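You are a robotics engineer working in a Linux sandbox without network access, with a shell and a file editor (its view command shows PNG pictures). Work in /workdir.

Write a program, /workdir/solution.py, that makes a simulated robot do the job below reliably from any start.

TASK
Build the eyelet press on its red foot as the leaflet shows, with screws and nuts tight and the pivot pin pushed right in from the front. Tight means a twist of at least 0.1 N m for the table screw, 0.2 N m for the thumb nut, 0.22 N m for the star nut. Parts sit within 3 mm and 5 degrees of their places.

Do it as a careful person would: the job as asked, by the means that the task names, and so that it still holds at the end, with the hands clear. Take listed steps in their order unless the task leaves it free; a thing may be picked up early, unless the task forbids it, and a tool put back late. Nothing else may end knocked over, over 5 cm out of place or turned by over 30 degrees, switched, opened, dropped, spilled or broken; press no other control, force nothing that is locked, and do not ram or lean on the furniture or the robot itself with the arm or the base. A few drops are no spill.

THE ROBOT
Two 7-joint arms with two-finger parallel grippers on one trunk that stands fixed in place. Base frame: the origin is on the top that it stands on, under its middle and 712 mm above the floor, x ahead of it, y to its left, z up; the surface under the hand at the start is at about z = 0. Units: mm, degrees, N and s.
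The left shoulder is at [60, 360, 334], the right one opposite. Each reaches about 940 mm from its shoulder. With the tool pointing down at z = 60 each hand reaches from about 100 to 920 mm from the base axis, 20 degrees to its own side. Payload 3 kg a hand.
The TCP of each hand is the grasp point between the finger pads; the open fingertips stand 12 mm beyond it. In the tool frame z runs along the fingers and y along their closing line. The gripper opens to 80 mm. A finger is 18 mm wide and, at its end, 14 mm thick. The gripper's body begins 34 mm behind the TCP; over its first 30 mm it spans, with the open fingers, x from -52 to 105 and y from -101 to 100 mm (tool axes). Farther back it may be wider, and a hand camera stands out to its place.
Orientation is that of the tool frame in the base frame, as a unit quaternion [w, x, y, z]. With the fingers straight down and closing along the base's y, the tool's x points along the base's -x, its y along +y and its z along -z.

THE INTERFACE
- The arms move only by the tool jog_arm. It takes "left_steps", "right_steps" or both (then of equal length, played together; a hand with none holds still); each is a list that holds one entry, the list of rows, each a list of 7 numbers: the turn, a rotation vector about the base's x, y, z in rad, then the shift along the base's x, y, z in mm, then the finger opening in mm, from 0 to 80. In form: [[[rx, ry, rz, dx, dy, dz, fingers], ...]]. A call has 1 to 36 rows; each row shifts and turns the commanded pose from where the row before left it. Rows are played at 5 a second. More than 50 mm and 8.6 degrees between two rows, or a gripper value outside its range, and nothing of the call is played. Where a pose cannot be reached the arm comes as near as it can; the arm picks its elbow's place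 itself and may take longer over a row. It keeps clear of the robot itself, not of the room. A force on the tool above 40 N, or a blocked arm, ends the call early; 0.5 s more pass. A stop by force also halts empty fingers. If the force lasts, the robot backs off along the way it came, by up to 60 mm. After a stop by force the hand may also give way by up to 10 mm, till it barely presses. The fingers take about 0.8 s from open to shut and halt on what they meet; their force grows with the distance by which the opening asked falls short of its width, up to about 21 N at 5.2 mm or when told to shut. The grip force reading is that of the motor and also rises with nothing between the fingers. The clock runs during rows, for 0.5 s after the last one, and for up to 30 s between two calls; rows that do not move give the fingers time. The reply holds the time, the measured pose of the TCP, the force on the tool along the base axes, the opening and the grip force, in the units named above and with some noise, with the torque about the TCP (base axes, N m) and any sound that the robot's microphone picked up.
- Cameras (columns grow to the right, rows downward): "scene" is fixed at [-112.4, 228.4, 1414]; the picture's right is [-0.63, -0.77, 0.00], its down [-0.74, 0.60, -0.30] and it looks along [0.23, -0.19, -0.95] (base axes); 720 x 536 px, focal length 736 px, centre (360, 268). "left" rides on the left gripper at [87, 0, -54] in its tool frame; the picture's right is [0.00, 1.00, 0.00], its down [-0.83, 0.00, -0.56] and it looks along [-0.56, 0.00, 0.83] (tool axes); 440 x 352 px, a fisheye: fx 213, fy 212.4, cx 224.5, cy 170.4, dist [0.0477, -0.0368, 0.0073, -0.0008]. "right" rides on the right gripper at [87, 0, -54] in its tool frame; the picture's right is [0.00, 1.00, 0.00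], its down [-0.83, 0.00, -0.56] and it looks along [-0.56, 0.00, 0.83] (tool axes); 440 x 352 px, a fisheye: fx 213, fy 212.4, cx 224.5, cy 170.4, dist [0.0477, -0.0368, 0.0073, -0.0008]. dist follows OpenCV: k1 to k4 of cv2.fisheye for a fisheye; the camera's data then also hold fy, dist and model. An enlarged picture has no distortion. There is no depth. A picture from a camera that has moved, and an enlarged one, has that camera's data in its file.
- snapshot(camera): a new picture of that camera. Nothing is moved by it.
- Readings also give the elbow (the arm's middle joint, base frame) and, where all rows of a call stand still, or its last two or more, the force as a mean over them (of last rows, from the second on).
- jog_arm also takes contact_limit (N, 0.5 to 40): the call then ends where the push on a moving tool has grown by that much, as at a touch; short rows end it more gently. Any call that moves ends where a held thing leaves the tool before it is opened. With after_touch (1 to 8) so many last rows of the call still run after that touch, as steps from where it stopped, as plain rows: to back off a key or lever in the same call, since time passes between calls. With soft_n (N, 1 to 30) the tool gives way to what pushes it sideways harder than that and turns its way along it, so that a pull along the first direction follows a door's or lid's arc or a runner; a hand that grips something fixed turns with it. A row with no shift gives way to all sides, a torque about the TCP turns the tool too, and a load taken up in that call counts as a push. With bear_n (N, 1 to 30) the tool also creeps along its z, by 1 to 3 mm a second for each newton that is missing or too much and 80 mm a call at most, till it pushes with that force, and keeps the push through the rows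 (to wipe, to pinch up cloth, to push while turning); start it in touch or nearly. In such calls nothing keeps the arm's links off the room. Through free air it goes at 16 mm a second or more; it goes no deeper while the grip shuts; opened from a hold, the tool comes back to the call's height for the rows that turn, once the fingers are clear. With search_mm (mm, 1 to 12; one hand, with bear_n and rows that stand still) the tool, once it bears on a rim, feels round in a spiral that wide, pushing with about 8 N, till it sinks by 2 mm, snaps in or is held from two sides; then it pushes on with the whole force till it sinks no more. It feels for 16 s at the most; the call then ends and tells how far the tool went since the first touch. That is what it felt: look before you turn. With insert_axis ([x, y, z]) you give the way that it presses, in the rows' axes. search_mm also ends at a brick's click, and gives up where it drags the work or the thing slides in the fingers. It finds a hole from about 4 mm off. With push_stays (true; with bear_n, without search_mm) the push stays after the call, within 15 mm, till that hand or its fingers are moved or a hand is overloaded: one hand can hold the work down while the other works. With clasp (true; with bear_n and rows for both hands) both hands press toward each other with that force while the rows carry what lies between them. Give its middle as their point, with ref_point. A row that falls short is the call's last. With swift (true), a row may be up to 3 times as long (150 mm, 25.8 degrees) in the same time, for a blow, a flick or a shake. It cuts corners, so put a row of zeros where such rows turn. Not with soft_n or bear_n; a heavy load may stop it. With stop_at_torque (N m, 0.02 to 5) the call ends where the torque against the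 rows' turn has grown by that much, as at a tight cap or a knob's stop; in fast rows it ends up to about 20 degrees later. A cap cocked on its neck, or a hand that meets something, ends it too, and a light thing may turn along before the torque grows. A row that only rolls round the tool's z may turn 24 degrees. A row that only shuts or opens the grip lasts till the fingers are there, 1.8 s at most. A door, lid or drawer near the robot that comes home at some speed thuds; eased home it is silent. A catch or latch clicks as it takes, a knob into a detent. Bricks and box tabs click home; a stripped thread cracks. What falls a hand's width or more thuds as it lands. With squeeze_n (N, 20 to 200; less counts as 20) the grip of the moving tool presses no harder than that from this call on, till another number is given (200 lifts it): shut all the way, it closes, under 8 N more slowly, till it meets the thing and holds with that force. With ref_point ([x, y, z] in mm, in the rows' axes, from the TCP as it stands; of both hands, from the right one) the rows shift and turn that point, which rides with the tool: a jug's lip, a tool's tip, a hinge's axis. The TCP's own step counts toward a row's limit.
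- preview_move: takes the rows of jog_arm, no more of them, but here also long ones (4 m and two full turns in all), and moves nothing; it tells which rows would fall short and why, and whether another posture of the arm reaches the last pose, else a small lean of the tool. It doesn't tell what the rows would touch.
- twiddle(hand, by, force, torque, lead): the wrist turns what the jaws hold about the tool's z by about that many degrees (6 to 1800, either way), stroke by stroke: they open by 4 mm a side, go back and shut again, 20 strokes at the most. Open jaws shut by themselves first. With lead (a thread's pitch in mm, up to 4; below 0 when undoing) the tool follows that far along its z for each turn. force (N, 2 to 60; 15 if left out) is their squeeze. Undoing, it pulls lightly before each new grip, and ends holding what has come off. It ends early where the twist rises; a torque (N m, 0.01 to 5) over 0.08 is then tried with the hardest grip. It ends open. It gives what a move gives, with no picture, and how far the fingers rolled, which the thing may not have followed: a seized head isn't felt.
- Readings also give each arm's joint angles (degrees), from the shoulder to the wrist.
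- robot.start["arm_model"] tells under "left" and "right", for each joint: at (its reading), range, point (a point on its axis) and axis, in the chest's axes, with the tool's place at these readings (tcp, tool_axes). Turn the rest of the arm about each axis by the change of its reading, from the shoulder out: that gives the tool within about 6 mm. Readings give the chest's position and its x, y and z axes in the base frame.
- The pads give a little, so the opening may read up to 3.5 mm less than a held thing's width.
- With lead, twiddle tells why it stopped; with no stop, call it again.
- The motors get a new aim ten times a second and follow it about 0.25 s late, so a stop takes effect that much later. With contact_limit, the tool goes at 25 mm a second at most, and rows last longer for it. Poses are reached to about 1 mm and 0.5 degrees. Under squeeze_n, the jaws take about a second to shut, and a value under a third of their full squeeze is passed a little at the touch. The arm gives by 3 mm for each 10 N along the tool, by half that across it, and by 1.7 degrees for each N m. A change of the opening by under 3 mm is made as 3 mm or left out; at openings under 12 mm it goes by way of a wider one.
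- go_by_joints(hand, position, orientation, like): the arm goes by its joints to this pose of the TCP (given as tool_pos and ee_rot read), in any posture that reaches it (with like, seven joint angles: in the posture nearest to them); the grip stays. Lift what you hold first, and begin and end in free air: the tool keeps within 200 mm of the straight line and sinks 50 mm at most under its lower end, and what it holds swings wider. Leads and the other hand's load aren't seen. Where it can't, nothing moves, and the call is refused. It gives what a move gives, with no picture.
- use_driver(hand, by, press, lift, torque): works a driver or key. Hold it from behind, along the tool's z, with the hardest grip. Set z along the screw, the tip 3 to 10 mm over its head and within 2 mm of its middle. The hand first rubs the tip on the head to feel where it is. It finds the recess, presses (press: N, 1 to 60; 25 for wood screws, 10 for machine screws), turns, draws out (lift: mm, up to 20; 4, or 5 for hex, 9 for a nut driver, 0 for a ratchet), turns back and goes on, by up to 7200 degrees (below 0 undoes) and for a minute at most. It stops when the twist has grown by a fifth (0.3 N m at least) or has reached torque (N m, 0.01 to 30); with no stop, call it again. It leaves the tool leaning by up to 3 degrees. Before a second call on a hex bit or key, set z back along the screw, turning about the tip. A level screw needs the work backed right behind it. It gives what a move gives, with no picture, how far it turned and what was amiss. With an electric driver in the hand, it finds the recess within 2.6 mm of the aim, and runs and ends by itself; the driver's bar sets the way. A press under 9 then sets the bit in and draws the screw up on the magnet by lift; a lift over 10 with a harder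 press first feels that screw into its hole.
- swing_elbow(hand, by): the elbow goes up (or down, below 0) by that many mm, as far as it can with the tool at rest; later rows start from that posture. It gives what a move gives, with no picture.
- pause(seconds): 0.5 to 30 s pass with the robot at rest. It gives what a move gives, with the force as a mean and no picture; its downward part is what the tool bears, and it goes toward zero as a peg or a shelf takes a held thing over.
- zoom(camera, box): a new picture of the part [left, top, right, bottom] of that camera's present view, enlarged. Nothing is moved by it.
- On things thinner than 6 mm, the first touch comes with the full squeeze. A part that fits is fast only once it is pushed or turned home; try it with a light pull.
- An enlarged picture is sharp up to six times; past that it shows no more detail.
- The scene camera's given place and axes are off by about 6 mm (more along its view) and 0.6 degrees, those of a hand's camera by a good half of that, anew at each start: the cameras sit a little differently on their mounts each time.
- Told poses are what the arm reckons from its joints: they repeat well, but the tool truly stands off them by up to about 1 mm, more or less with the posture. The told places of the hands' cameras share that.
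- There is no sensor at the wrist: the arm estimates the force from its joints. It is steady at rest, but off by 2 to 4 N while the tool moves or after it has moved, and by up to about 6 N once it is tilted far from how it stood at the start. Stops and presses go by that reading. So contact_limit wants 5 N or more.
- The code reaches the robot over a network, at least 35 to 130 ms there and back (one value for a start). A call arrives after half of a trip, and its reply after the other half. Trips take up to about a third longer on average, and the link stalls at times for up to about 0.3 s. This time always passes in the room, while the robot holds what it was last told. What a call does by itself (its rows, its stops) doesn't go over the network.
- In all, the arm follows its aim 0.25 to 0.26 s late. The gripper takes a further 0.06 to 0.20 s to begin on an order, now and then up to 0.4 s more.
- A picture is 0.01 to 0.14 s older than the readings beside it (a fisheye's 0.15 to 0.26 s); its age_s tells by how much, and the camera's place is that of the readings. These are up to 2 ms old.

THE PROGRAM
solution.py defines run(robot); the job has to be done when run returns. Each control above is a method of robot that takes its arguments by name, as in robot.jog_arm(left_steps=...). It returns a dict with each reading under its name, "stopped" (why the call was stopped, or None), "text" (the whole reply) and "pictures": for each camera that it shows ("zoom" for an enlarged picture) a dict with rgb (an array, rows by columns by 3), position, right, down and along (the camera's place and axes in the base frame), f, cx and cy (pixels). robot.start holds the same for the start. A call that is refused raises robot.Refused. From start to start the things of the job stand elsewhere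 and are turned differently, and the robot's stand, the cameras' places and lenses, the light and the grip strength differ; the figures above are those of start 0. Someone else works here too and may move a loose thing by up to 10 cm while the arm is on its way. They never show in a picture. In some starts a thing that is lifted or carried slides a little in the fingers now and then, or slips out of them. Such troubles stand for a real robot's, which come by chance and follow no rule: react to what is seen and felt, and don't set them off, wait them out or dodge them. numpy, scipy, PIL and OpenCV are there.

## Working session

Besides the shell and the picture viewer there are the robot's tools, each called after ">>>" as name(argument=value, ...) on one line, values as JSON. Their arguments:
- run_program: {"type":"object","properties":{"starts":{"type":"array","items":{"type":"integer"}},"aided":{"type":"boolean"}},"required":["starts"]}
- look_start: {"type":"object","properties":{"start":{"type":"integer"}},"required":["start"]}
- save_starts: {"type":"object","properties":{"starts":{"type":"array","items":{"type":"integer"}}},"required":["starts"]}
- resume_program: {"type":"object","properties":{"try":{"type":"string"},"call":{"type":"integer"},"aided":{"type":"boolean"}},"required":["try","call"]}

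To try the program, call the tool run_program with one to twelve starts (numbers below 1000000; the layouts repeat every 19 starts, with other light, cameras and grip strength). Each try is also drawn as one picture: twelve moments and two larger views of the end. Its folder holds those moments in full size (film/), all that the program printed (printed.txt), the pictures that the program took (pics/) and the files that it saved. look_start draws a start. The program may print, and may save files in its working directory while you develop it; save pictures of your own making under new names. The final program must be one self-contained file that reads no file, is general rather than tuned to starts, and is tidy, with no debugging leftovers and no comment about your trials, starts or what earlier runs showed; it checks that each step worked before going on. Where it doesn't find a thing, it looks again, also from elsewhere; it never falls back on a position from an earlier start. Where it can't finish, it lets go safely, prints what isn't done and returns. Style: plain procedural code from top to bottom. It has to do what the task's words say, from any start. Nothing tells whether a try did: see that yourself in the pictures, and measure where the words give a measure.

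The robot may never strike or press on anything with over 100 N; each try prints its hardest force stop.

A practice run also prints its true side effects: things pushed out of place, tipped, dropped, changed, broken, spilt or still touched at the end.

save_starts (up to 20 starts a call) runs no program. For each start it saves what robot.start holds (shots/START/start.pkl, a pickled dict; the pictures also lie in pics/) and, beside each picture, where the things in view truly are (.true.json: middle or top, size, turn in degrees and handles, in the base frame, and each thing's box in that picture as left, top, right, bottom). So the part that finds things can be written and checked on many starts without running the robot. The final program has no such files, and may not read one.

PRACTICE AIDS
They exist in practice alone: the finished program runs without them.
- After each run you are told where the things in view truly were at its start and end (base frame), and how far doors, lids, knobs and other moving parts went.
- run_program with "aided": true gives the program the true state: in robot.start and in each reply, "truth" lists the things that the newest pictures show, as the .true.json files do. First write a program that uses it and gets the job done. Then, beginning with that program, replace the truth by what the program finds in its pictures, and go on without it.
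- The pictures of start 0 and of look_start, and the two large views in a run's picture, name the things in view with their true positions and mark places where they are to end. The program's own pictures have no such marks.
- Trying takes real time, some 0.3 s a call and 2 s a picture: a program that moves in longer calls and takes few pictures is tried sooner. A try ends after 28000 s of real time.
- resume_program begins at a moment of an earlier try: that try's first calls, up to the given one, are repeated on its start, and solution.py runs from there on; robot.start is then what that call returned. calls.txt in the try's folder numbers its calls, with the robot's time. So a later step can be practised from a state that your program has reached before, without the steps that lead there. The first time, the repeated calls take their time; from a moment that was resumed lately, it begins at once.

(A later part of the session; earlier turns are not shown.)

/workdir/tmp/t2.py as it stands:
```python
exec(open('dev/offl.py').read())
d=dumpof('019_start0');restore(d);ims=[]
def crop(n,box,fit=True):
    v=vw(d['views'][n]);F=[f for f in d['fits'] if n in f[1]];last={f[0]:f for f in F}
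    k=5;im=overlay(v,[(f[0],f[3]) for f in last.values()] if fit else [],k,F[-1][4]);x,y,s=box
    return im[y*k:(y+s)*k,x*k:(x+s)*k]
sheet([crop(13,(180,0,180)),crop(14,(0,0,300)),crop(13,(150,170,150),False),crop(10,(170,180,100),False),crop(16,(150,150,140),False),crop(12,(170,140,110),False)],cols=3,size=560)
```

```bash
cd /workdir && cat dev/parts.py dev/see.py dev/io.py dev/geo.py
```

```text
SIDEWAYS, OTHER_SIDE, LENGTHWAYS = frame(roll=90), frame(roll=-90), frame(tilt=90)
SHEET, CAGE = frame(tilt=-63.2), frame((0, 0, 265), tilt=-90)
CHEEK = [[34.3, 22], [66.3, 22], [66.3, 71], [59.3, 78], [41.3, 78], [34.3, 71]]
STAR = disc(2, sides=48) * (17.25 + 1.93 * np.cos(np.arange(48) * np.pi / 4))[:, None]
MODELS = dict(
    foot=build(prism(oblong(194, 84, 50, 0, 12), 1, 19), prism(oblong(190, 80, 50), 19, 20, ''), hole(disc(10.3), 20),
               *[hole(disc(5.8, x), 20) for x in (-28, 28)],
               *[prism(disc(10.4, x, side * y), 20, 24.3, 't', weight=.3) for x, y in ((-33, 35), (137, 31)) for side in (1, -1)],
               prism(disc(6.1, 63), 20, 40.4, 's'), prism(oblong(20, 20, 117), 20, 98.5, 'bs', weight=2),
               prism(oblong(16.5, 16.5, 117), 98.5, 101.7, 't'), prism(disc(8, 117), 101.7, 121.2, 's'), gap=4),
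    tray=build(prism(oblong(199, 148), 0, 8, 'tb'), prism(oblong(90.7, 32, -50, 52, 4), 8, 17.5, 't'),
               prism(oblong(32, 32, 22.2, 52, 4), 8, 19.8, 't'), hole(disc(10.4, 22.2, 52), 19.8),
               prism(oblong(32, 32, 72.1, 52, 4), 8, 37.5, 't'), prism(oblong(11.7, 23.8, -24), 8, 13, 't'),
               *[prism(oblong(7.3, 6, x, y), 8, 20.5, 't') for x in (61.5, 78) for y in (-36.5, -50.3)], gap=5),
    leaflet=build(prism(oblong(54, 123, 46, -134, 7), -1, 0, 't', SHEET, 2), prism(oblong(297, 420, 148.5), -2, 0, 't', SHEET),
                  *[hole(oblong(88, 80, 141 + 88 * row, 80 * column), 0, SHEET, .5) for row in (0, 1) for column in range(-2, 3)],
                  *[hole(oblong(88, width, 53, y), 0, SHEET, .5) for width, y in ((80, 160), (160, 40), (160, -120))], gap=10),
    fan=build(prism(disc(40, 10, -75), 40, 42, '', CAGE),
              *lathed(CAGE, (-5, 200, ''), (28, 268, '')), prism(disc(268), 28, 38, 't', CAGE, 3),
              *lathed(CAGE, (38, 268, ''), (73, 185, 't'), (81, 90, 't')),
              prism(disc(100), -110, -5, '', CAGE), prism(disc(205, -10), 0, 22, 't'),
              prism(disc(60, 40), 22, 220, ''), prism(disc(70, -62), 22, 55, ''), gap=12),
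    driver=build(*lathed(LENGTHWAYS, (-25, 24.8, ''), (-8, 25.5, 'bs'), (-3, 23, 's'), (0, 16, 'st')),
                 *lathed(LENGTHWAYS, (-103, 18, ''), (-100, 26, 'bs'), (-95, 31, 's'), (-88, 32.5, 'st'), (-58, 32.5, 's'),
                         (-40, 29.5, 's'), (-25, 24.8, 's')),
                 prism(disc(6), 0, 86, 'st', LENGTHWAYS), *lathed(LENGTHWAYS, (86, 5.6, ''), (97, 5.4, 's'), (101, 1.5, 's'))),
    table=build(prism(oblong(80, 54, corner=4.2), 0, 8), hole(disc(10.9), 8), *[hole(disc(6.65, x), 8) for x in (-28, 28)]),
    screw=build(prism(disc(11), 18, 21.3), prism(disc(5.9), 1, 18, 's'), prism(disc(9), 21.3, 22, ''), prism(disc(4), 0, 1, ''), gap=2),
    anvil=build(prism(disc(20), 20.5, 30), prism(disc(9.8), 0, 20.5, 's'), prism(disc(5), 30, 34, 't', weight=.3)),
    guide=build(prism(oblong(36, 48, corner=2), 0, 10), prism(oblong(5, 48, -15.5), 10, 18, 'ts'), hole(disc(6.6, 4), 10)),
    thumb=build(prism(disc(25.8), 6.8, 16), prism(disc(15), 0, 6.8, 'bs'), hole(disc(6.3), 16)),
    tube=build(prism(oblong(32, 32, corner=3.4), 0, 60), hole(oblong(20.9, 20.9), 60)),
    arm=build(prism(oblong(156, 34, 59, 0, 7.8), 0, 21.6), hole(oblong(20.6, 20.6, 117), 21.6), hole(disc(13), 22),
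              prism(disc(30.9, sides=12), 21.6, 24.6, 't'), prism(CHEEK, 6.7, 12.7, at=SIDEWAYS),
              prism(CHEEK, -12.7, -6.7, at=SIDEWAYS), prism(oblong(3, 13.4, 35.8), 22, 56.9, 't'),
              hole(disc(8.8, 50.3, 65), 12.7, SIDEWAYS), hole(disc(8.8, 50.3, -65), 12.7, OTHER_SIDE)),
    spring=build(prism(disc(22.6), 0, 26)),
    collar=build(prism(disc(32), 0, 8), hole(disc(9), 8)),
    ram=build(prism(disc(22), 79.5, 88), prism(disc(11.8), 0, 79.5, 's')),
    star=build(prism(STAR, 5, 16), prism(disc(18), 0, 5, 'bs'), hole(disc(8.5), 16)),
    lever=build(prism(disc(17.6), -130, -76, 'bs', LENGTHWAYS), prism(oblong(64, 11.8, -44), -7, 7, 'tb'),
                prism([[-8, -12], [8, -12], [12, -8], [12, 8], [8, 12], [-8, 12], [-12, 8], [-12, -8]], -5.9, 5.9, at=SIDEWAYS),
                hole(disc(9), 5.9, SIDEWAYS), hole(disc(9), 5.9, OTHER_SIDE)),
    pin=build(prism(disc(19), 0, 12, at=SIDEWAYS), prism(disc(8), -36, 0, 's', SIDEWAYS)),
)
NEUTRAL = (-.05, .03)
COLOURS = dict(leaflet=((-1.3, -.4), (.15, .7), (.02, .3)), fan=((-.7, .2), (-.7, -.15), (-.2, .05)),
               foot=((-1.3, -.7), (.4, .7), (.15, .35)), arm=((-1.35, -.7), (.35, .65), (.12, .3)),
               tray=((-.9, -.2), (.55, 1.1), (-.25, -.05)), driver=((-.9, -.2), (-.8, -.3), (-.05, .2)),
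               table=((-.95, -.4), (0, .18), NEUTRAL), collar=((-.95, -.4), (0, .18), NEUTRAL),
               screw=((-1, -.2), (0, .25), NEUTRAL), ram=((-.9, -.2), (0, .2), NEUTRAL),
               guide=((-.6, .3), (0, .22), NEUTRAL), spring=((-1.3, -.6), (-.55, -.25), (-.03, .08)),
               anvil=((-1.15, -.4), (.6, 1.15), (-.27, -.1)), thumb=((-1.15, -.4), (.6, 1.15), (-.27, -.1)),
               pin=((-.8, -.2), (.9, 1.3), (-.45, -.28)), tube=((-1.6, -.8), (-.08, .1), NEUTRAL),
               star=((-1.6, -.85), (-.08, .1), NEUTRAL), lever=((-1.7, -.95), (-.08, .1), NEUTRAL))
LEVEL, ALL_ROUND = np.eye(4), range(0, 360, 4)
# The poses of things that are the right way up, and the yaws in which they are looked for.
UPRIGHT = dict(foot=[(LEVEL, ALL_ROUND)], tray=[(LEVEL, ALL_ROUND)], leaflet=[(LEVEL, range(-20, 21, 2))],
               fan=[(LEVEL, range(-30, 51, 5))], driver=[(frame((0, 0, 12.3), tilt=3.5), range(0, 360, 3))],
               table=[(LEVEL, range(0, 180, 6))], guide=[(LEVEL, range(0, 360, 9))], tube=[(LEVEL, range(0, 90, 10))],
               arm=[(LEVEL, ALL_ROUND)], star=[(LEVEL, range(0, 60, 12))], anvil=[(LEVEL, [0]), (frame((0, 0, 8)), [0])],
               lever=[(frame((0, 0, height), tilt=-1.3), ALL_ROUND) for height in (12.3, 20.3)],
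               pin=[(frame((0, 0, 9.4), roll=-8.7), range(0, 360, 10))],
               **{name: [(LEVEL, [0])] for name in ('thumb', 'spring', 'collar', 'screw', 'ram')})
# The tilts and rolls in which parts may come to rest when they fall.
FALLEN = dict(screw=[(81.5, 0), (180, 0)], anvil=[(76, 0), (90, 0), (152, 0)], thumb=[(51.5, 0), (90, 0), (180, 0)],
              guide=[(90, 0), (-90, 0), (14.5, 180), (0, 90), (0, -90)], tube=[(90, 0)], arm=[(0, 92), (0, -92)], spring=[(90, 0)],
              ram=[(86.3, 0), (180, 0)], star=[(0, 90), (180, 0)], lever=[(2, 90)], pin=[(0, 90)])
# These lie on their sides, at a height and a slope that have to be seen.
LYING = ('lever', 'driver')
# The axes of round things.
AXES = dict(driver=0, pin=1, **dict.fromkeys(('screw', 'anvil', 'thumb', 'spring', 'collar', 'ram'), 2))
# The score from which a thing counts as found, where it isn't the usual one.
SURE = dict(leaflet=.28, fan=.28, tray=.28, driver=.27, spring=.33)
# The leaflet's order: what each part sits on, its seat there, and how far before the seat it first meets something.
SEATS = dict(table=('foot', frame((0, 0, 20)), 0), screw1=('foot', frame((-28, 0, 16)), 12), screw2=('foot', frame((28, 0, 16)), 12),
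             anvil=('foot', frame((0, 0, 7.5)), 20.5), guide=('foot', frame((59, 0, 20)), 20.5),
             thumb=('foot', frame((63, 0, 30)), 10.5), tube=('foot', frame((117, 0, 20)), 101.5),
             arm=('foot', frame((0, 0, 80)), 41.5), spring=('arm', frame((0, 0, 22)), 3),
             collar=('foot', frame((117, 0, 102)), 19.5), ram=('arm', frame((0, 0, -31.5)), 79.5),
             star=('foot', frame((117, 0, 110)), 11.5), lever=('arm', frame((50.3, 0, 65)), 25),
             pin=('arm', frame((50.3, -12.7, 65)), 36))
def camera_pose(picture):
    pose = frame(picture['position'])
    pose[:3, :3] = Rotation.from_matrix(np.array([picture[k] for k in ('right', 'down', 'along')]).T).as_matrix()
    return pose


def make_view(camera, picture):
    """A picture with what the searches and fits need of it."""
    tone = cv2.GaussianBlur(np.log(picture['rgb'].astype(np.float32) + 25), (0, 0), .9)
    pixels = tone[::4, ::4].reshape(-1, 3)
    light = pixels.sum(1)
    white = np.median(pixels[(light >= np.quantile(light, .6)) & (light <= np.quantile(light, .95))], axis=0)
    state['whites'][camera].append(white)
    usual = np.median(state['whites'][camera][:30], axis=0)
    white = white if np.ptp(white - usual) < .12 else usual
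    grain = np.quantile(np.linalg.norm(tone[::3, 2:] - tone[::3, :-2], axis=2), .35)
    return dict(camera=camera, told=camera_pose(picture), f=picture['f'], centre=np.array([picture['cx'], picture['cy']]), tone=tone,
                size=np.array(tone.shape[1::-1]), white=white, grain=max(.003, float(grain)))


def eye_of(view):
    return view['told'] @ state['mount'][view['camera']]


def colours_of(view, pixels=None):
    """Lightness, warmth and redness against the picture's white."""
    tone = view['tone'] if pixels is None else view['tone'][pixels[:, 1], pixels[:, 0]]
    return (tone - view['white']) @ np.float32([[1 / 3, 1, .5], [1 / 3, 0, -1], [1 / 3, -1, .5]])


def colour_match(name, colours):
    low, high = np.float32(COLOURS[kind(name)]).T
    off = np.maximum(np.maximum(low - colours, colours - high), 0) / np.float32([.25, .12, .1])
    return np.exp(-.5 * dot(off, off))


def edge_maps(view, spread):
    """How clearly each pixel lies near an edge that runs in each of eight directions."""
    dx, dy = (cv2.Sobel(view['tone'], cv2.CV_32F, *order) / (4 * view['grain']) for order in ((1, 0), (0, 1)))
    xx, yy, xy = dot(dx, dx), dot(dy, dy), dot(dx, dy)
    power = xx + yy
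    ridge = power / (power + 60) * (power > .6 * cv2.dilate(power, np.ones((5, 5))))
    double = np.arctan2(2 * xy, xx - yy)
    disk = cv2.getStructuringElement(cv2.MORPH_ELLIPSE, (2 * spread + 1,) * 2)
    maps = [cv2.dilate(ridge * np.clip(2.5 * np.cos(double - np.float32(k * np.pi / 4)) - 1.3, 0, 1), disk) for k in range(8)]
    return {kind: m - .7 * cv2.blur(m, (12 * spread + 1,) * 2) for kind, m in enumerate(maps)}


def unbounded(view):
    return dict(view, size=view['size'] + 4000, centre=view['centre'] + 2000)


def suggest(view, half, wanted, step):
    """For each (name, resting pose, yaws), the likeliest poses within a square of the top round the view's aim."""
    eye, centre, reach, count = eye_of(view), view['aim'] * [1, 1, 0], 75, int(half / step)
    to_camera, size = inv(eye), 2 * count + 1
    maps = edge_maps(view, int(max(1, round(.75 * step * view['f'] / carry(to_camera, centre)[2]))))
    lens = np.array([[view['f'], 0, view['centre'][0] - .5], [0, view['f'], view['centre'][1] - .5], [0, 0, 1]])
    corner, colours, layers, found = centre - np.array([1, 1, 0]) * (count + reach) * step, colours_of(view), {}, []

    def tally(kinds, points):
        levels = np.round(points[:, 2] / (5 * step)) * 5 * step
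        points = points + (points - eye[:3, 3]) * ((levels - points[:, 2]) / (points[:, 2] - eye[2, 3]))[:, None]
        offsets = np.clip(np.round((points - centre)[:, :2] / step).astype(int) + reach, 0, 2 * reach)
        total = np.zeros((size, size), np.float32)
        for kind, level, (i, j) in zip(kinds, levels.tolist(), offsets.tolist()):
            if (kind, level) not in layers:
                warp = lens @ (to_camera @ np.array([[step, 0, 0, 0], [0, step, 0, 0], [*corner[:2], level, 1]]).T)[:3]
                layers[kind, level] = cv2.warpPerspective(maps[kind], warp, (size + 2 * reach,) * 2,
                                                          flags=cv2.WARP_INVERSE_MAP | cv2.INTER_LINEAR)
            total += layers[kind, level][j:j + size, i:i + size]
        return total / len(points)
    for name, rest, yaws in wanted:
        model = model_of(name)
        maps[name] = cv2.blur(colour_match(name, colours), (3, 3))
        centred = frame(-ball_of(name, rest)[:3] * [1, 1, 0]) @ rest
        probes = model['patch'][np.linspace(0, len(model['patch']) - 1, 10).astype(int)]
        best, best_yaw = np.zeros((2, size, size), np.float32)
        for yaw in yaws:
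            pose = frame(centre, yaw) @ centred
            tint = np.minimum(1, 1.5 * tally([name] * 10, carry(pose, probes)))
            if tint.max() < .7:
                continue
            index = in_sight(model, unbounded(view), to_camera @ pose)
            if len(index) < 12:
                continue
            total = np.cumsum(model['weight'][index])
            index = index[np.searchsorted(total, (np.arange(72) + .5) / 72 * total[-1])]
            points = model['points'][index]
            along = np.subtract(*project(view, carry(to_camera @ pose, [points + model['along'][index], points])))
            kinds = np.round(np.arctan2(-along[:, 0], along[:, 1]) * 8 / np.pi).astype(int) % 8
            votes = tint * tally(kinds.tolist(), carry(pose, points))
            best_yaw[votes > best] = yaw
            best = np.maximum(best, votes)
        peaks = np.argwhere((best == cv2.dilate(best, np.ones((11, 11)))) & (best > max(.14, .75 * best.max())))
        for j, i in sorted(peaks, key=lambda peak: -best[tuple(peak)])[:3]:
            found.append((best[j, i], name, frame(centre + (np.array([i, j, count]) - count) * step, best_yaw[j, i]) @ centred))
    return found


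def evidence(name, pose, view, colour_share):
    """How well a picture bears out the thing at this pose, from 0 to 1, and the share of it that is in sight."""
    model, to_camera = model_of(name), inv(eye_of(view)) @ pose
    index = in_sight(model, view, to_camera, view['blockers'])
    patch = carry(to_camera, model['patch'])
    pixels = project(view, patch[~hidden(patch, np.zeros(3), view['blockers'])]).astype(int)
    pixels = pixels[(pixels >= 0).all(1) & (pixels < view['size']).all(1)]
    if len(index) < 12 or len(pixels) < 12:
        return 0., 0.
    weight = model['weight'][index]
    _, normal, strength = edge_profiles(model, view, to_camera, index, 8)
    peaks = np.where(strength > .8 * cv2.dilate(strength, np.ones((1, 5))), strength ** 2 / (strength ** 2 + 30), 0)
    hits = cv2.dilate(peaks, np.ones((1, 3)))
    support = hits[:, 9] - .5 * hits[:, [1, 3, 15, 17]].mean(1)
    overall = weight @ support / weight.sum()
    facing = weight * (disc(2, sides=8)[:4] @ normal.T) ** 8 / weight.sum()
    weakest = ((facing @ support + .02 * overall) / (facing.sum(1) + .02)).min()
    colour = np.median(colours_of(view, pixels), axis=0)
    share = weight.sum() / model['weight'][in_sight(model, unbounded(view), to_camera)].sum()
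    return max(0., overall + weakest) / 2 * (1 - colour_share * (1 - colour_match(name, colour)) if colour_share else 1), share
FLIP = np.diag([-1., 1, -1, 1])
STILL = [0.] * 6


def ask(control, **arguments):
    reply = getattr(state['robot'], control)(**arguments)
    state['reading'].update(reply)
    return reply


def read(hand, what):
    return np.array(state['reading'][f'{hand}_{what}'], float)


def tool(hand):
    pose = np.eye(4)
    pose[:3, :3] = Rotation.from_quat(np.roll(read(hand, 'ee_rot'), -1)).as_matrix()
    pose[:3, 3] = read(hand, 'tool_pos')
    return pose


def jog(hand, rows, **options):
    """Plays rows; those without an opening keep the last one. Gives the reason of a stop, if any."""
    full = []
    for row in rows:
        state['opening'][hand] = row[6] if len(row) > 6 else state['opening'][hand]
        full.append([float(value) for value in (*row[:6], state['opening'][hand])])
    for index in range(0, len(full), 36):
        stopped = ask('jog_arm', **{hand + '_steps': [full[index:index + 36]]}, **options)['stopped']
        if stopped:
            return stopped
    return None


def glide(hand, target, step=25., rest=0, **options):
    """Moves the tool along a straight line."""
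    change = difference(tool(hand), target)
    count = int(np.ceil(max(np.linalg.norm(change[3:]) / step, np.linalg.norm(change[:3]) / .12, 1)))
    return jog(hand, [change / count] * count + [STILL] * rest, **options)


def line_up(hand, target, within=.25):
    """Corrects the tool's pose in free air till it is at the target."""
    for _ in range(6):
        miss = difference(tool(hand), target)
        if np.linalg.norm(miss[3:] * [1, 1, .5]) < within and np.linalg.norm(miss[:3]) < .004:
            return
        if glide(hand, target, 4, rest=2, contact_limit=8):
            raise Trouble('the hand met something while lining up')


def set_fingers(hand, opening):
    if opening != state['opening'][hand]:
        jog(hand, [[*STILL, opening]] * 3)
AHEAD, LEFT, UP = np.eye(3)


def frame(at=(0, 0, 0), yaw=0., tilt=0., roll=0.):
    """A pose: turned about z by yaw, then about its own y by tilt and its own x by roll."""
    pose = np.eye(4)
    pose[:3, :3] = Rotation.from_euler('ZYX', [yaw, tilt, roll], degrees=True).as_matrix()
    pose[:3, 3] = at
    return pose


def nudge(step):
    """The pose that shifts by step[:3] (mm) and turns by the rotation vector step[3:] (degrees)."""
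    pose = np.eye(4)
    pose[:3, :3] = cv2.Rodrigues(np.radians(np.array(step[3:], float)))[0]
    pose[:3, 3] = step[:3]
    return pose


def inv(pose):
    return np.linalg.inv(pose)


def carry(pose, points):
    return np.asarray(points, float) @ pose[:3, :3].T + pose[:3, 3]


def yaw_of(pose):
    return np.degrees(np.arctan2(pose[1, 0], pose[0, 0]))


def raised(pose, height):
    return frame((0, 0, height)) @ pose


def difference(pose, target):
    """The turn (rad) and shift from one pose to another, as in a row."""
    return np.r_[Rotation.from_matrix(target[:3, :3] @ pose[:3, :3].T).as_rotvec(), target[:3, 3] - pose[:3, 3]]


def alike(pose, other, distance, angle):
    change = difference(pose, other)
    return np.linalg.norm(change[3:]) < distance and np.degrees(np.linalg.norm(change[:3])) < angle


def first(row):
    return row[0]
```

```bash
cd /workdir && cat dev/grasp.py dev/find.py
```

```text
ANY_WAY, FOUR_WAYS, TWO_WAYS, CROSSWAYS = range(0, 360, 15), (0, 90, 180, 270), (0, 180), (90, 270)
# The turns about z that leave a thing the same.
SAME = dict(table=TWO_WAYS, tube=FOUR_WAYS, star=range(0, 360, 60),
            **dict.fromkeys(('screw', 'anvil', 'thumb', 'spring', 'collar', 'ram'), ANY_WAY))
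# Where a thing is gripped: x, height of the fingertips, yaws, width, drawback.
GRIPS = dict(table=[(0, 1.5, (0,), 54, 0), (18, 1.5, TWO_WAYS, 54, 9)], screw=[(0, 15, (0,), 11, 0), (0, 17, (0,), 11, 6)],
             anvil=[(0, 21.5, (0,), 20, 0)], thumb=[(0, 6.5, (0,), 25.8, 0)], tube=[(0, 46, (0,), 32, 0)],
             guide=[(0, 1.5, TWO_WAYS, 48, 0), (-8, 1.5, TWO_WAYS, 48, 1), (0, 1.5, CROSSWAYS, 36, 2), (8, 1.5, TWO_WAYS, 48, 4)],
             arm=[(50, 58, (180,), 25.4, 0), (50, 58, (0,), 25.4, 3), (100, 6, TWO_WAYS, 34, 14), (10, 6, TWO_WAYS, 34, 16)],
             spring=[(0, 10, (0,), 22.6, 0), (0, 15, (0,), 22.6, 3)], collar=[(0, 1.2, (0,), 32, 0)], ram=[(0, 80, (0,), 22, 0)],
             star=[(0, 6, (0,), 34, 0), (0, 6, (30,), 38, 3)], pin=[(-13, -10, (0,), 19, 0), (-13, -7.5, (0,), 19, 2)],
             lever=[(-60, -6, (0,), 11.8, 2), (-60, -6, (180,), 11.8, 0), (-36, -6, TWO_WAYS, 11.8, 4),
                    (-100, -6, TWO_WAYS, 17.6, 12), (-2, 1, TWO_WAYS, 11.8, 12)],
             driver=[(-42, -11, TWO_WAYS, 33, 0), (-17, -11, TWO_WAYS, 27, 3), (-65, -11, TWO_WAYS, 34, 6)])
# Where a thing that has fallen over is pinched: point, closing direction, width.
PINCHES = dict(screw=[((0, 0, 2), LEFT, 5.9)], anvil=[((0, 0, 7), LEFT, 9.8)], spring=[((0, 0, 1), LEFT, 22.6)],
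               tube=[((0, 0, 15), LEFT, 32)], ram=[((0, 0, 45), LEFT, 11.8), ((0, 0, 10), LEFT, 11.8)],
               thumb=[((0, 0, 4), LEFT, 25.8)], star=[((0, 0, 4), LEFT, 34), ((0, 0, 4), AHEAD, 38)],
               guide=[*[(point, LEFT, 48) for point in ((0, 0, 3), (16, 0, 4), (-16, 0, 4))],
                      *[((0, y, 4), AHEAD, 36) for y in (21, -21)]],
               lever=[((x, 0, 0), UP, width) for x, width in ((-90, 17.6), (-30, 14), (0, 24))],
               arm=[((x, 0, 10.8), UP, 21.6) for x in (82, 100)], pin=[((0, 22, 0), AHEAD, 8)])
BEFORE_CAMERA = (45, 0, -20)
# The hand's tilts and their drawbacks. At the flattest one the fingers only just reach the middle of a thing.
FLATTEST = 50
TILTS = {0: 0, 15: 4, -15: 5, 30: 8, -30: 10, 45: 14, -45: 18, 8: 20, -8: 20, FLATTEST: 20}


def usable(name, grips):
    """Those of the grips in which the open hand is clear of the thing; the best first."""
    return sorted((row for row in grips if box_gap(row[1], row[2] + PLAY, model_of(name)['skin']) > 1.5), key=first)


def grips_of(name):
    """Rows of drawback, the tool's pose in the thing's frame, and width; the best first."""
    rows = []
    for x, tips, yaws, width, drawback in GRIPS[kind(name)]:
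        for tilt, cost in TILTS.items():
            height = tips + 12 * np.cos(np.radians(tilt)) + 10 * abs(np.sin(np.radians(tilt)))
            poses = [frame((x, 0, height), yaw) @ frame((6 * (tilt == FLATTEST), 0, 0), 0, tilt) @ FLIP
                     for yaw in (TWO_WAYS if name == 'pin' else yaws)]
            rows += [(drawback + cost, frame(yaw=90 * (name == 'pin')) @ pose, width) for pose in poses]
    return usable(name, rows)


def upright(grip):
    return grip[2, 2] < -.995


def firm(grip):
    return not np.isclose(grip[2, 2], -np.cos(np.radians(FLATTEST)))


def fallen(pose):
    return pose[2, 2] < .9


def pinches_of(name, pose, spots):
    """Like grips_of, for a thing that lies in this pose and is pinched at one of these spots."""
    rows, floor = [], max(0, lowest(name, pose))
    for (point, closing, width), side, (tilt, cost) in product(spots, (1, -1), TILTS.items()):
        grip, across = pose @ frame(point), side * pose[:3, :3] @ closing
        if abs(across[2]) < .4:
            down = unit(across * across[2] - UP)
            grip[:3, :3] = np.c_[np.cross(across, down), across, down]
            grip = grip @ frame(tilt=tilt) @ frame((np.clip(tilt / 3, -5, 5), 0, -4))
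            grip = raised(grip, max(0, floor + 1.2 - hand_heights(grip, width + PLAY)[0]))
            if carry(inv(grip) @ pose, point)[2] < 11.7:
                rows.append((cost, inv(pose) @ grip, width))
    return usable(name, rows)


def clutches_of(name, pose):
    """Pinches from any side. A thing may turn in them, so they only serve to get it into the open."""
    skin, middle, spots = points_of({name: pose}), ball_of(name, pose)[:3], list(PINCHES.get(kind(name), ()))
    for across in np.c_[disc(2, sides=18)[:9], np.zeros(9)]:
        extent = (skin - middle) @ across
        if np.ptp(extent) + PLAY < 80:
            spots.append((carry(inv(pose), middle + across * (extent.max() + extent.min()) / 2), across @ pose[:3, :3], np.ptp(extent)))
    return [(drawback + 12 + width / 6, grip, width) for drawback, grip, width in pinches_of(name, pose, spots)]


def equals(name, pose):
    """Rows of a cost and a pose in which the thing is as good as in this one."""
    return [(0, pose @ frame(yaw=yaw)) for yaw in SAME.get(kind(name), (0,))]


def takeable(name, pose, width):
    """Like equals, with the poses into which the closing fingers would rock the lever."""
    rolls = (6, -6, 12, -12) if name == 'lever' and width < 15 else ()
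    return equals(name, pose) + [(0, pose @ frame(roll=roll)) for roll in rolls]


def scenes_for(hand, things):
    """For each posture in which the other arm may wait: a cost, that posture, and the surroundings; the best first."""
    around, waits = surroundings(things, np.zeros((0, 4))), rests(OTHER[hand])
    there = np.abs(waits - read(OTHER[hand], 'joint angles')).max(1) < 10
    costs = np.where(there, 0, 8 if hand in state['held'] else 2 * (there.any() | (np.arange(len(waits)) > 0)))
    arms = [robot_balls(OTHER[hand], wait, hand_balls(80), ARM_MARGIN) for wait in waits]
    return [(costs[index], waits[index], dict(around, others=np.r_[around['others'], arms[index]])) for index in np.argsort(costs)]


def tightness(poses, opening, solids, spare):
    """The cost of how near the hand comes to things, and to the columns, in these poses."""
    gap = spare + min(hand_gap(pose, opening, solids) for pose in poses)
    if gap < 2:
        return np.inf
    near = [pose for pose in poses if ball_gaps(np.r_[pose[:3, 3], 0][None], BERTHS) < 170]
    return (max(0, 11 - gap) / 3) ** 2 + 1.5 * (15 - min([15] + [hand_gap(raised(pose, 100), opening, BERTHS + [0, 0, 100, 0]) for pose in near]))


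def ways_out(bend):
    """Rows of a cost, a sidestep and a direction in which the hand may leave from just above a grip; the best first."""
    slants = [-bend[:3, 2], *[unit(np.r_[side, height]) for height in (1.5, .4) for side in disc(2, sides=8)]]
    return [(0, LEVEL, UP), *[(3, LEVEL, slant) for slant in slants], *[(10, frame((*side, 0)), UP) for side in disc(100, sides=8)]]


def way_out(bend, sidestep, direction, opening, load, solids, around):
    """The cost of a way out, and the pose at its end, from which the arm can travel."""
    poses = np.array([frame(direction * way) @ sidestep @ bend for way in range(0, 300, 20)])
    balls = carry_balls(poses, np.r_[hand_balls(opening), load])
    free = np.minimum(room_gaps(balls, dict(around, floor=100.)), ball_gaps(balls, around['others']) - 20)
    last = np.minimum(free, 24).argmax()
    if free[last] < 16 or last > 0 and room_gaps(balls[int(sidestep is LEVEL):last + 1, -len(load):], around).min() < -3:
        return np.inf, None
    return tightness([(bend + poses[0]) / 2, *poses[:last + 1]], opening, solids, 0) + last / 10, poses[last]


def reach(hand, name, places, grip, width, scenes, moves=(LEVEL,), rise=25., limit=np.inf, spare=0.):
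    """The cheapest way to have the gripped thing at one of the places, moved from it by each of the moves."""
    around, best, options, opening = scenes[0][2], dict(cost=limit), [], width + PLAY
    solids = np.r_[np.c_[around['points'], np.zeros(len(around['points']))], STAND]
    solids = solids[np.linalg.norm((solids[:, :3] - places[0][1][:3, 3])[:, :2], axis=1) < 420]
    load = load_balls(name, inv(grip))
    for cost, place in places:
        poses = [place @ move @ grip for move in moves]
        if poses[0][2, 2] < -.55 and abs(poses[0][2, 1]) < .42 and len(inverse(hand, poses[0])):
            blind = np.linalg.norm(solids[:, :3] - carry(poses[0], BEFORE_CAMERA), axis=1).min(initial=99) < 18
            cost += 57 * abs(poses[0][2, 1]) + 3 * blind
            way = [*poses, *[raised(poses[0], height) for height in np.arange(rise, 5, -15)]]
            cost += tightness([raised(pose, spare / 2) for pose in way], opening, solids, spare)
            cost += 10 * sum(alike(poses[0], pose, 15, angle) for side, pose in state['failed'] if side == hand for angle in (25, 181))
            options.append((cost, place, poses))
    for cost, place, poses in sorted(options, key=first):
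        for more, wait, around in scenes:
            if cost + more + .5 > best['cost']:
                break
            least, bend = posture_for(hand, poses, around)[0], raised(poses[0], rise)
            for detour, sidestep, direction in ways_out(bend):
                if cost + more + least + detour > best['cost']:
                    break
                squeeze, top = way_out(bend, sidestep, direction, opening, load, solids, around)
                total, corner = cost + more + detour + squeeze, sidestep @ bend
                if total + least < best['cost']:
                    effort, joints = posture_for(hand, [*np.linspace(top, corner, 3), *poses], around)
                    if total + effort < best['cost']:
                        best = dict(cost=total + effort, hand=hand, place=place, grip=grip, width=width, bend=bend, top=top,
                                    corners=[] if sidestep is LEVEL else [corner], joints=joints, wait=wait)
    return best if 'hand' in best else None


def lift_for(name, things):
    """How far a thing has to go straight up before it is free of what it stands in."""
    if name in SEATS and SEATS[name][0] in state['placed'] + ['foot']:
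        offset = (things[name] - seat_of(name))[:3, 3]
        if np.linalg.norm(offset[:2]) < 10:
            return max(25, SEATS[name][2] + 6 - offset[2])
    return dict(ram=40, tube=18).get(name, 25)


def second_grip(name, own, grips, setting):
    """The plan for the first of the grips that has a setting and that the other hand can take while this one holds on."""
    for drawback, grip, width in grips:
        options = [spin @ grip for _, spin in equals(name, LEVEL)]
        gaps = [(hands_gap(own, (option, width)), option) for option in options if option[:3, 2] @ own[0][:3, 2] < .55]
        gaps = [(min(gap, 6) + 2 * option[:3, 0] @ own[0][:3, 2], option) for gap, option in gaps if gap > 2.5]
        plan = gaps and setting(grip, width, drawback + 8)
        if plan:
            return dict(plan, then=(max(gaps, key=first)[1], width))
    return None


def plan_move(name, things, goals, moves=(LEVEL,), rise=25., suits=None, limit=90., anyhow=False):
    """The cheapest way to take the thing so that it can be set down at one of the goals, or None.

    A thing that has fallen over may be passed to the other hand on the way.
    """
    scenes, best = {hand: scenes_for(hand, without(things, name)) for hand in HANDS}, None
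    usual = clutches_of(name, things[name]) if anyhow else [row for row in grips_of(name) if not suits or suits(row[1])]
    pinches = pinches_of(name, things[name], PINCHES.get(kind(name), ())) if fallen(things[name]) and not anyhow else []
    for (drawback, grip, width), hand in product(pinches + usual, HANDS):
        places = [(0, things[name])] if anyhow else takeable(name, things[name], width)
        taking = drawback + 2 < limit and reach(hand, name, places, grip, width, scenes[hand],
                                                rise=lift_for(name, things), limit=limit - drawback)

        def setting(grip, width, extra, hand=OTHER[hand]):
            spent = drawback + taking['cost'] + extra
            plan = spent + 1 < limit and (not suits or suits(grip)) and (
                reach(hand, name, goals, grip, width, scenes[hand], moves, rise, limit - spent) if goals else dict(cost=0, place=None))
            return plan and dict(taking, total=spent + plan['cost'], goal=plan['place'], anyhow=anyhow)
        plan = taking and (setting(grip, width, 0, hand) or pinches and second_grip(name, (grip, width), usual, setting))
        if plan:
            best, limit = plan, plan['total']
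    return best


def roominess(outlines, things):
    """For outlines on the top, from 70 down: how much room there is round each, and how well both hands reach it."""
    def away(points):
        return cKDTree(np.asarray(points)[:, :2]).query(outlines)[0].min(1)
    points = thinned(points_of(things), 8)
    ranges = np.array([away([SHOULDER[hand]]) for hand in HANDS])
    wants = [(away(points[points[:, 2] > 70]) - 110) * .5, (away(points_of({'foot': things['foot']})) - 80) * .5,
             (away([[0, 0]]) - 160) * .4, (ranges.min(0) - 280) * .4, (600 - ranges.max(0)) * .1]
    return np.minimum(away(points), 70) + np.minimum(wants, 0).sum(0)


def free_places(name, things, as_it_lay=False):
    """Rows of a cost and a pose on the top with room round it, for the thing upright or as it lay."""
    others, last, rows = without(things, name), things[name] if name in things else state['trail'][name][0], []
    spots = np.array([[x, y] for x in range(140, 520, 20) for y in range(-420, 421, 20)], float)
    resting = grounded(name, last) if as_it_lay else UPRIGHT[kind(name)][0][0]
    for yaw in range(0, 360, 45):
        outline = thinned(carry(frame(yaw=yaw) @ resting, model_of(name)['skin']) * [1, 1, 0], 15)
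        room = roominess(spots[:, None] + outline[:, :2], others)
        for _ in range(4):
            best = spots[room.argmax()]
            rows.append(((70 - room.max()) / 6, frame((*best, 0), yaw) @ resting))
            room[np.linalg.norm(spots - best, axis=1) < 90] = -np.inf
    return rows
CORNERS = unit(np.array([[x, y, z] for x in (-1, 0, 1) for y in (-1, 0, 1) for z in (-1, 0, 1) if 0 < x * x + y * y + z * z < 3.]))


def robot_solids(camera):
    """The planes and bounding balls of the robot's parts, as things that hide."""
    balls = np.concatenate([STAND, *[arm_balls(hand, read(hand, 'joint angles'))[1][0, :17 if hand == camera else None] for hand in HANDS]])
    planes = np.dstack([np.tile(CORNERS, (len(balls), 1, 1)), -balls[:, :3] @ CORNERS.T - balls[:, 3:]])
    for hand in HANDS:
        boxes = hand_boxes(float(read(hand, 'width')))
        for low, high in np.r_[boxes[:4 if hand == camera else None], boxes[:3] * [1, -1, 1]]:
            middle, half = (low + high) / 2, np.abs(high - low) / 2 + .7
            planes = np.r_[planes, [np.c_[CORNERS, -CORNERS @ middle - np.abs(CORNERS) @ half] @ inv(tool(hand))]]
            balls = np.r_[balls, [[*carry(tool(hand), middle), np.linalg.norm(half)]]]
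    return planes, balls


def look(camera, point, radius):
    """An enlarged picture of a point's surroundings, or None if the camera doesn't have it in view."""
    lens = state['lens'][camera]
    local = carry(inv((tool(camera) if camera in HANDS else np.eye(4)) @ lens['place'] @ state['mount'][camera]), point)
    off = np.arctan2(np.hypot(*local[:2]), local[2])
    if off > 1.2:
        return None
    if lens.get('model') == 'fisheye':
        bent, distance = off * (1 + np.dot(lens['dist'], off ** np.arange(2, 9, 2))), np.linalg.norm(local)
    else:
        bent, distance = np.tan(off), local[2]
    pixel = lens['f'] * bent * unit(local[:2]) + [lens['cx'], lens['cy']]
    size, half = np.array(lens['rgb'].shape[1::-1]), lens['f'] * min(.8, radius / distance)
    if (pixel < 8 - .5 * half).any() or (pixel > size - 8 + .5 * half).any():
        return None
    box = np.r_[np.maximum(pixel - half, 0), np.minimum(pixel + half, size)]
    try:
        view = make_view(camera, ask('zoom', camera=camera, box=box.tolist())['pictures']['zoom'])
    except state['robot'].Refused:
        return None
    return dict(view, aim=np.array(point, float), robot=robot_solids(camera))


def pictures(camera, point, radius):
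    """Like look, as a list that may be empty."""
    view = look(camera, point, radius)
    return [view] if view else []


def regard(camera, name, pose, margin=15):
    """A close picture of a thing, in a list that is empty if the camera doesn't have it in view."""
    ball = ball_of(name, pose)
    return pictures(camera, ball[:3], max(35, ball[3]) + margin)


def all_things():
    return {**state['things'], **{name: tool(hand) @ hold for hand, (name, hold) in state['held'].items()}}


def screened(view, name, pose, things):
    """The view, with the solids that may hide this thing in it."""
    planes, balls = ([part] for part in view['robot'])
    for other, place in things.items():
        if other != name:
            planes.append(model_of(other)['planes'] @ inv(place))
            balls.append(carry_balls(place[None], model_of(other)['balls'])[0])
    planes, balls, eye = np.concatenate(planes), np.concatenate(balls), eye_of(view)
    own = ball_of(name, pose)
    sight, offsets = own[:3] - eye[:3, 3], balls[:, :3] - eye[:3, 3]
    share = np.clip(offsets @ sight / (sight @ sight), 0, 1)
    near = np.linalg.norm(offsets - share[:, None] * sight, axis=1) < balls[:, 3] + share * own[3]
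    near &= (balls[:, 2] < 700) | (np.linalg.norm(offsets, axis=1) > balls[:, 3] + 70)
    return dict(view, blockers=planes[near] @ eye)


def settle(name, pose, views, spread, reaches=None, slack=0., things=None, about=None):
    """Fits a thing's pose to the views; gives it with its score and how much of the thing was in sight.

    The spread is (sideways, height, tilt, yaw), or six numbers in the frame about; slack is that of each camera place.
    """
    views = [screened(view, name, pose, all_things() if things is None else things) for view in views]
    middle = frame(ball_of(name, pose)[:3]) if about is None else about
    spread = np.array(spread)[[0, 0, 1, 2, 2, 3]] if about is None else spread
    stops = np.unique([np.round(view['told'][:3, 3]) for view in views], axis=0, return_inverse=True)[1].ravel()
    cameras = [inv(eye_of(view)) for view in views]

    def places(x):
        moved = middle @ nudge(x[:6]) @ inv(middle) @ pose
        return moved, [nudge([*x[6 + 3 * stop:9 + 3 * stop], 0, 0, 0]) @ moved for stop in stops]
    x = fit(model_of(name), views, lambda x: [camera @ place for camera, place in zip(cameras, places(x)[1])],
            np.r_[spread, np.full(3 * stops.max() + 3, slack + .01)], reaches)
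    moved, seen = places(x)
    colour_share = 0 if about is not None else .3 if things is None else 1
    score, share = np.array([evidence(name, place, view, colour_share) for place, view in zip(seen, views)]).T
    weight = np.where(share > .2, share ** 2, 0)
    return moved, score @ weight / (weight.sum() + .05), weight.sum()


def best_views(pose, views, name):
    """From each camera place, the picture that has the thing nearest its middle."""
    middle, chosen = ball_of(name, pose)[:3], {}
    for view in sorted(views, key=lambda view: -np.linalg.norm(view['aim'] - middle)):
        pixel = project(view, carry(inv(eye_of(view)), middle))
        if (pixel > 0).all() and (pixel < view['size']).all():
            chosen[tuple(np.round(view['told'][:3, 3]))] = view
    return list(chosen.values())


def overlap(name, pose, things):
    """Whether the thing would lie inside one of the others."""
    for other, place in things.items():
        for a, b, relative in ((name, other, inv(place) @ pose), (other, name, inv(pose) @ place)):
            planes = model_of(b)['planes']
            inside = ((planes[..., :3] @ carry(relative, model_of(a)['patch']).T + planes[..., 3:]).max(1) < 1).any(0)
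            if other not in (name, 'tray') and inside.mean() > .4:
                return True
    return False


def candidates(wanted, views, half, step=2., slack=1.5, count=4):
    """Rows of score, name and pose for the likeliest few of each wanted (name, resting pose, yaws); the best first."""
    guesses = sorted([(*guess, view) for view in views for guess in suggest(view, half, wanted, step)], key=lambda g: -g[0])
    names = list(dict.fromkeys(row[0] for row in wanted))
    known, rated = without(all_things(), *names), []
    for name in names:
        spread, checked, tried = (2 * step, 4, 2 if name in LYING else .01, 4), [], []
        for _, _, pose, view in [guess for guess in guesses if guess[1] == name][:10 * count]:
            if pose[0, 3] < BACK_WALL and not overlap(name, pose, known):
                pose, score, sight = settle(name, pose, [view], (step, .1, .01, 3), (5, 3), 0, known)
                checked.append((score * min(1, 2 * sight), pose))
        for _, pose in sorted(checked, key=lambda entry: -entry[0]):
            seen = best_views(pose, views, name)
            if seen and len(tried) < count and not any(alike(pose, other, 12, 20) for other in tried):
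                tried.append(pose)
                pose, score, sight = settle(name, pose, seen, spread, (10, 6, 4, 2), slack, known)
                rated.append((score * (.9 + .1 * min(sight, 2)), name, pose))
    return sorted(rated, key=lambda entry: -entry[0])


def find(names, views, half, step=2., slack=1.5):
    """Searches the views for the named things, standing upright, and notes those that it finds. Gives the names of the others."""
    missing = list(names)
    for score, name, pose in candidates([(name, *row) for name in names for row in UPRIGHT[name]], views, half, step, slack) if names else ():
        if name in missing and score > SURE.get(name, .4) and not overlap(name, pose, without(all_things(), *missing)):
            state['things'][name] = pose
            missing.remove(name)
    return missing
```

```bash
cd /workdir && cat dev/debug.py dev/step.py dev/t2.py res.sh f.sh lg.sh; ls runs | tail -12
```

```text
# ---- development only ----
import pickle, time, functools, traceback, warnings; warnings.simplefilter("ignore")
np.set_printoptions(precision=2, suppress=True, linewidth=170)
LOG = open('log.txt', 'w'); VIEWS = []; T0 = time.time(); CALLS = [0]
def log(*a): print('[%d %.0fs]' % (CALLS[0], state.get('reading', {}).get('clock', 0)), *a, file=LOG, flush=True)
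def pp(T): return '(%.1f %.1f %.1f | %.1f %.1f %.1f)' % (*T[:3, 3], *Rotation.from_matrix(T[:3, :3]).as_euler('ZYX', degrees=True))
def short(a):
    if isinstance(a, np.ndarray): return pp(a) if a.shape == (4, 4) else str(a) if a.size < 9 else '<arr>'
    if isinstance(a, (list, tuple)): return '[' + ' '.join(short(x) for x in a) + ']' if len(a) < 9 else '<%d>' % len(a)
    if isinstance(a, dict) and 'grip' in a: return '<%s tilt %.0f cost %.0f %.0f wait %.0f at %s top %s>' % (a['hand'], np.degrees(np.arcsin(a['grip'][2, 0])), a['cost'], a.get('total', 0), a['wait'][0], pp(a['place'] @ a['grip'] @ FLIP), a['top'][:3, 3].round())
    if isinstance(a, dict): return '<view>' if 'tone' in a else '{' + ' '.join(f'{k}={short(v)}' for k, v in a.items()) + '}' if len(a) < 9 and 'tree' not in a else '<dict>'
    return '%.2f' % a if isinstance(a, float) else str(a)
def traced(*names):
    for n in names:
        def wrap(f):
            @functools.wraps(f)
            def g(*a, **k):
                t = time.process_time()
                try: r = f(*a, **k)
                except Exception as e: log(f.__name__, *map(short, a), 'RAISED', repr(e)); raise
                log(f.__name__, *map(short, a), short(k) if k else '', '->', short(r), 'cpu %.1f' % (time.process_time() - t)); return r
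            return g
        globals()[n] = wrap(globals()[n])
_ask, _make_view, _look = ask, make_view, look
def ask(control, **k):
    try: r = _ask(control, **k)
    except state['robot'].Refused as e: log('REFUSED', control, str(e)[:200]); raise
    CALLS[0] += 1
    extra = [l for l in r['text'].split('\n') if l and not l.startswith(('left_', 'right_', 'chest', 'clock', 'stops so far', 'head pan', 'left joints allow', 'right joints allow'))]
    if control != 'zoom' and control != 'snapshot' and (extra or r.get('stopped')): log('  >', control, ' / '.join(extra)[:400])
    return r
def make_view(camera, picture): return dict(_make_view(camera, picture), rgb=picture['rgb'])
def look(*a):
    v = _look(*a)
    if v:
        v['n'] = len(VIEWS); w = {k: x for k, x in v.items() if k not in ('tone', 'rgb')}
        VIEWS.append(dict(w, jpg=cv2.imencode('.webp', v['rgb'], [cv2.IMWRITE_WEBP_QUALITY, 97])[1], call=CALLS[0]))
    return v
def snapshot_state():
    s = {k: v for k, v in state.items() if k not in ('robot', 'reading', 'lens', 'rated')}
    s['lens'] = {c: {k: v for k, v in l.items() if k != 'rgb'} | dict(shape=l['rgb'].shape) for c, l in state['lens'].items()}
    return pickle.loads(pickle.dumps(s))
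MARKS = []
def mark(tag): MARKS.append((tag, CALLS[0], snapshot_state())); log('MARK', tag)
def finish():
    mark('end'); pickle.dump(dict(views=VIEWS, marks=MARKS, fits=FITS), open('dump.pkl', 'wb'))
    log('real %.0f cpu %.0f' % (time.time() - T0, time.process_time()))

_settle = settle
QUIET = [0]
def settle(name, pose, views, spread, *a, **k):
    r = _settle(name, pose, views, spread, *a, **k)
    if not QUIET[0]:
        d = difference(pose, r[0]); R = k['about'][:3, :3] if k.get('about') is not None else np.eye(3)
        log('   fit', name, [v.get('n') for v in views], 'hold' if k.get('about') is not None else '', 'd', d[3:] @ R, np.degrees(d[:3] @ R), 'score %.2f sight %.2f' % r[1:])
        FITS.append((name, [v.get('n') for v in views], pose, r[0], k.get('things') or all_things(), CALLS[0]))
    return r
FITS = []
_candidates = candidates
def candidates(*a, **k):
    QUIET[0] += 1
    try: r = _candidates(*a, **k)
    finally: QUIET[0] -= 1
    for n in dict.fromkeys(x[1] for x in r):
        R = [x for x in r if x[1] == n]
        log('   found', n, pp(R[0][2]), ' '.join('%.2f' % x[0] for x in R))
    return r
def resume(robot, blob):
    import base64, zlib
    CALLS[0] = FIRST_CALL
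    state.update(pickle.loads(zlib.decompress(base64.b64decode(blob))), robot=robot, reading=dict(robot.start))
    for l in state['lens'].values(): l['rgb'] = np.zeros(l['shape'], np.uint8)
_search = search
def search(name, views):
    mark('search ' + name)
    _search(name, views)
    log('RESULT', name, name in state['things'] and (pp(state['things'][name]), ball_of(name, state['things'][name])[:3]))
_examine = examine
def examine(name, place, hints):
    n = len(VIEWS); QUIET[0] += 1
    try: r = _examine(name, place, hints)
    finally: QUIET[0] -= 1
    r = sorted(r, key=first, reverse=True)
    log('EXAMINE', name, ball_of(name, place)[:3], 'views', n, len(VIEWS) - 1, *['%.2f %s' % (s, pp(p)) for s, p in r[:2]])
    if r: FITS.append((name, list(range(n, len(VIEWS))), place, r[0][1], all_things(), CALLS[0]))
    return r

traced('plan_move', 'take', 'bring', 'aim', 'push_home', 'set_down', 'make_room', 'hand_over', 'refresh')
ONLY = list(range(23))
_run, _begin = run, begin
def begin(robot):
    if 'BLOB' in globals(): resume(robot, BLOB)
    else: _begin(robot)
    state['done'] |= set(range(len(STEPS))) - set(globals().get('ONLY', range(99)))
def run(robot):
    try:
        _run(robot); print('END', steps_left())
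    except Exception: log(traceback.format_exc()); print('FAILED', traceback.format_exc()[-300:])
    finish()
#!/bin/bash
# usage: res.sh RUN MARK module   -> builds solution.py that resumes from that mark
cd /workdir
python - "$1" "$2" <<'P'
import pickle,sys,glob,zlib,base64
r=glob.glob(f'runs/{sys.argv[1]}*')[0];d=pickle.load(open(r+'/dump.pkl','rb'))
m=[x for x in d['marks'] if x[0]==sys.argv[2]][-1]
open('dev/blob.py','w').write('FIRST_CALL = %d\nBLOB = %r\n'%(m[1],base64.b64encode(zlib.compress(pickle.dumps(m[2])))))
print('try',r[5:],'call',m[1])
P
./mk.sh debug blob $3
#!/bin/bash
# usage: f.sh RUN_startN regex before after [width]
grep -n -B${3:-3} -A${4:-0} -m${M:-99} -E "$2" /workdir/runs/$1/log.txt | sed -E 's/\[\[0 \([^]]*\)\]( \[[^]]*\])*\]/<goals>/; s/ +/ /g; s/\[ /[/g; s/ cpu 0\.[0-9]$//; s/; the commanded pose.*//; s/the force on the tool changed by as much as was asked/contact/; s/<function [^>]*>//g; s/-0\.0?([] )])/0\1/g; s/ 0\.0?([] )])/ 0\1/g' | cut -c1-${5:-220}
#!/bin/bash
# usage: lg.sh RUN [from-regex]
f=$(ls -d /workdir/runs/$1* | head -1)/log.txt
sed -n "/${2:-.}/,\$p" $f | grep -v "^  File\|^    " | sed -E 's/\[\[0 \([^]]*\)\]( \[[^]]*\])*\]/<goals>/; s/ +/ /g; s/\[ /[/g; s/ cpu 0\.[0-9]$//; s/\(the readings are from after the stop\); the commanded pose is now the measured one//; s/-0\.0([ )])/0\1/g; s/ 0\.0([ )])/ 0\1/g' | cut -c1-${W:-230}
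036_start55
037_start16
038_start57
038_start59
038_start62
038_start64
039_start62
040_start62
041_start66
041_start73
041_start76
041_start83
```

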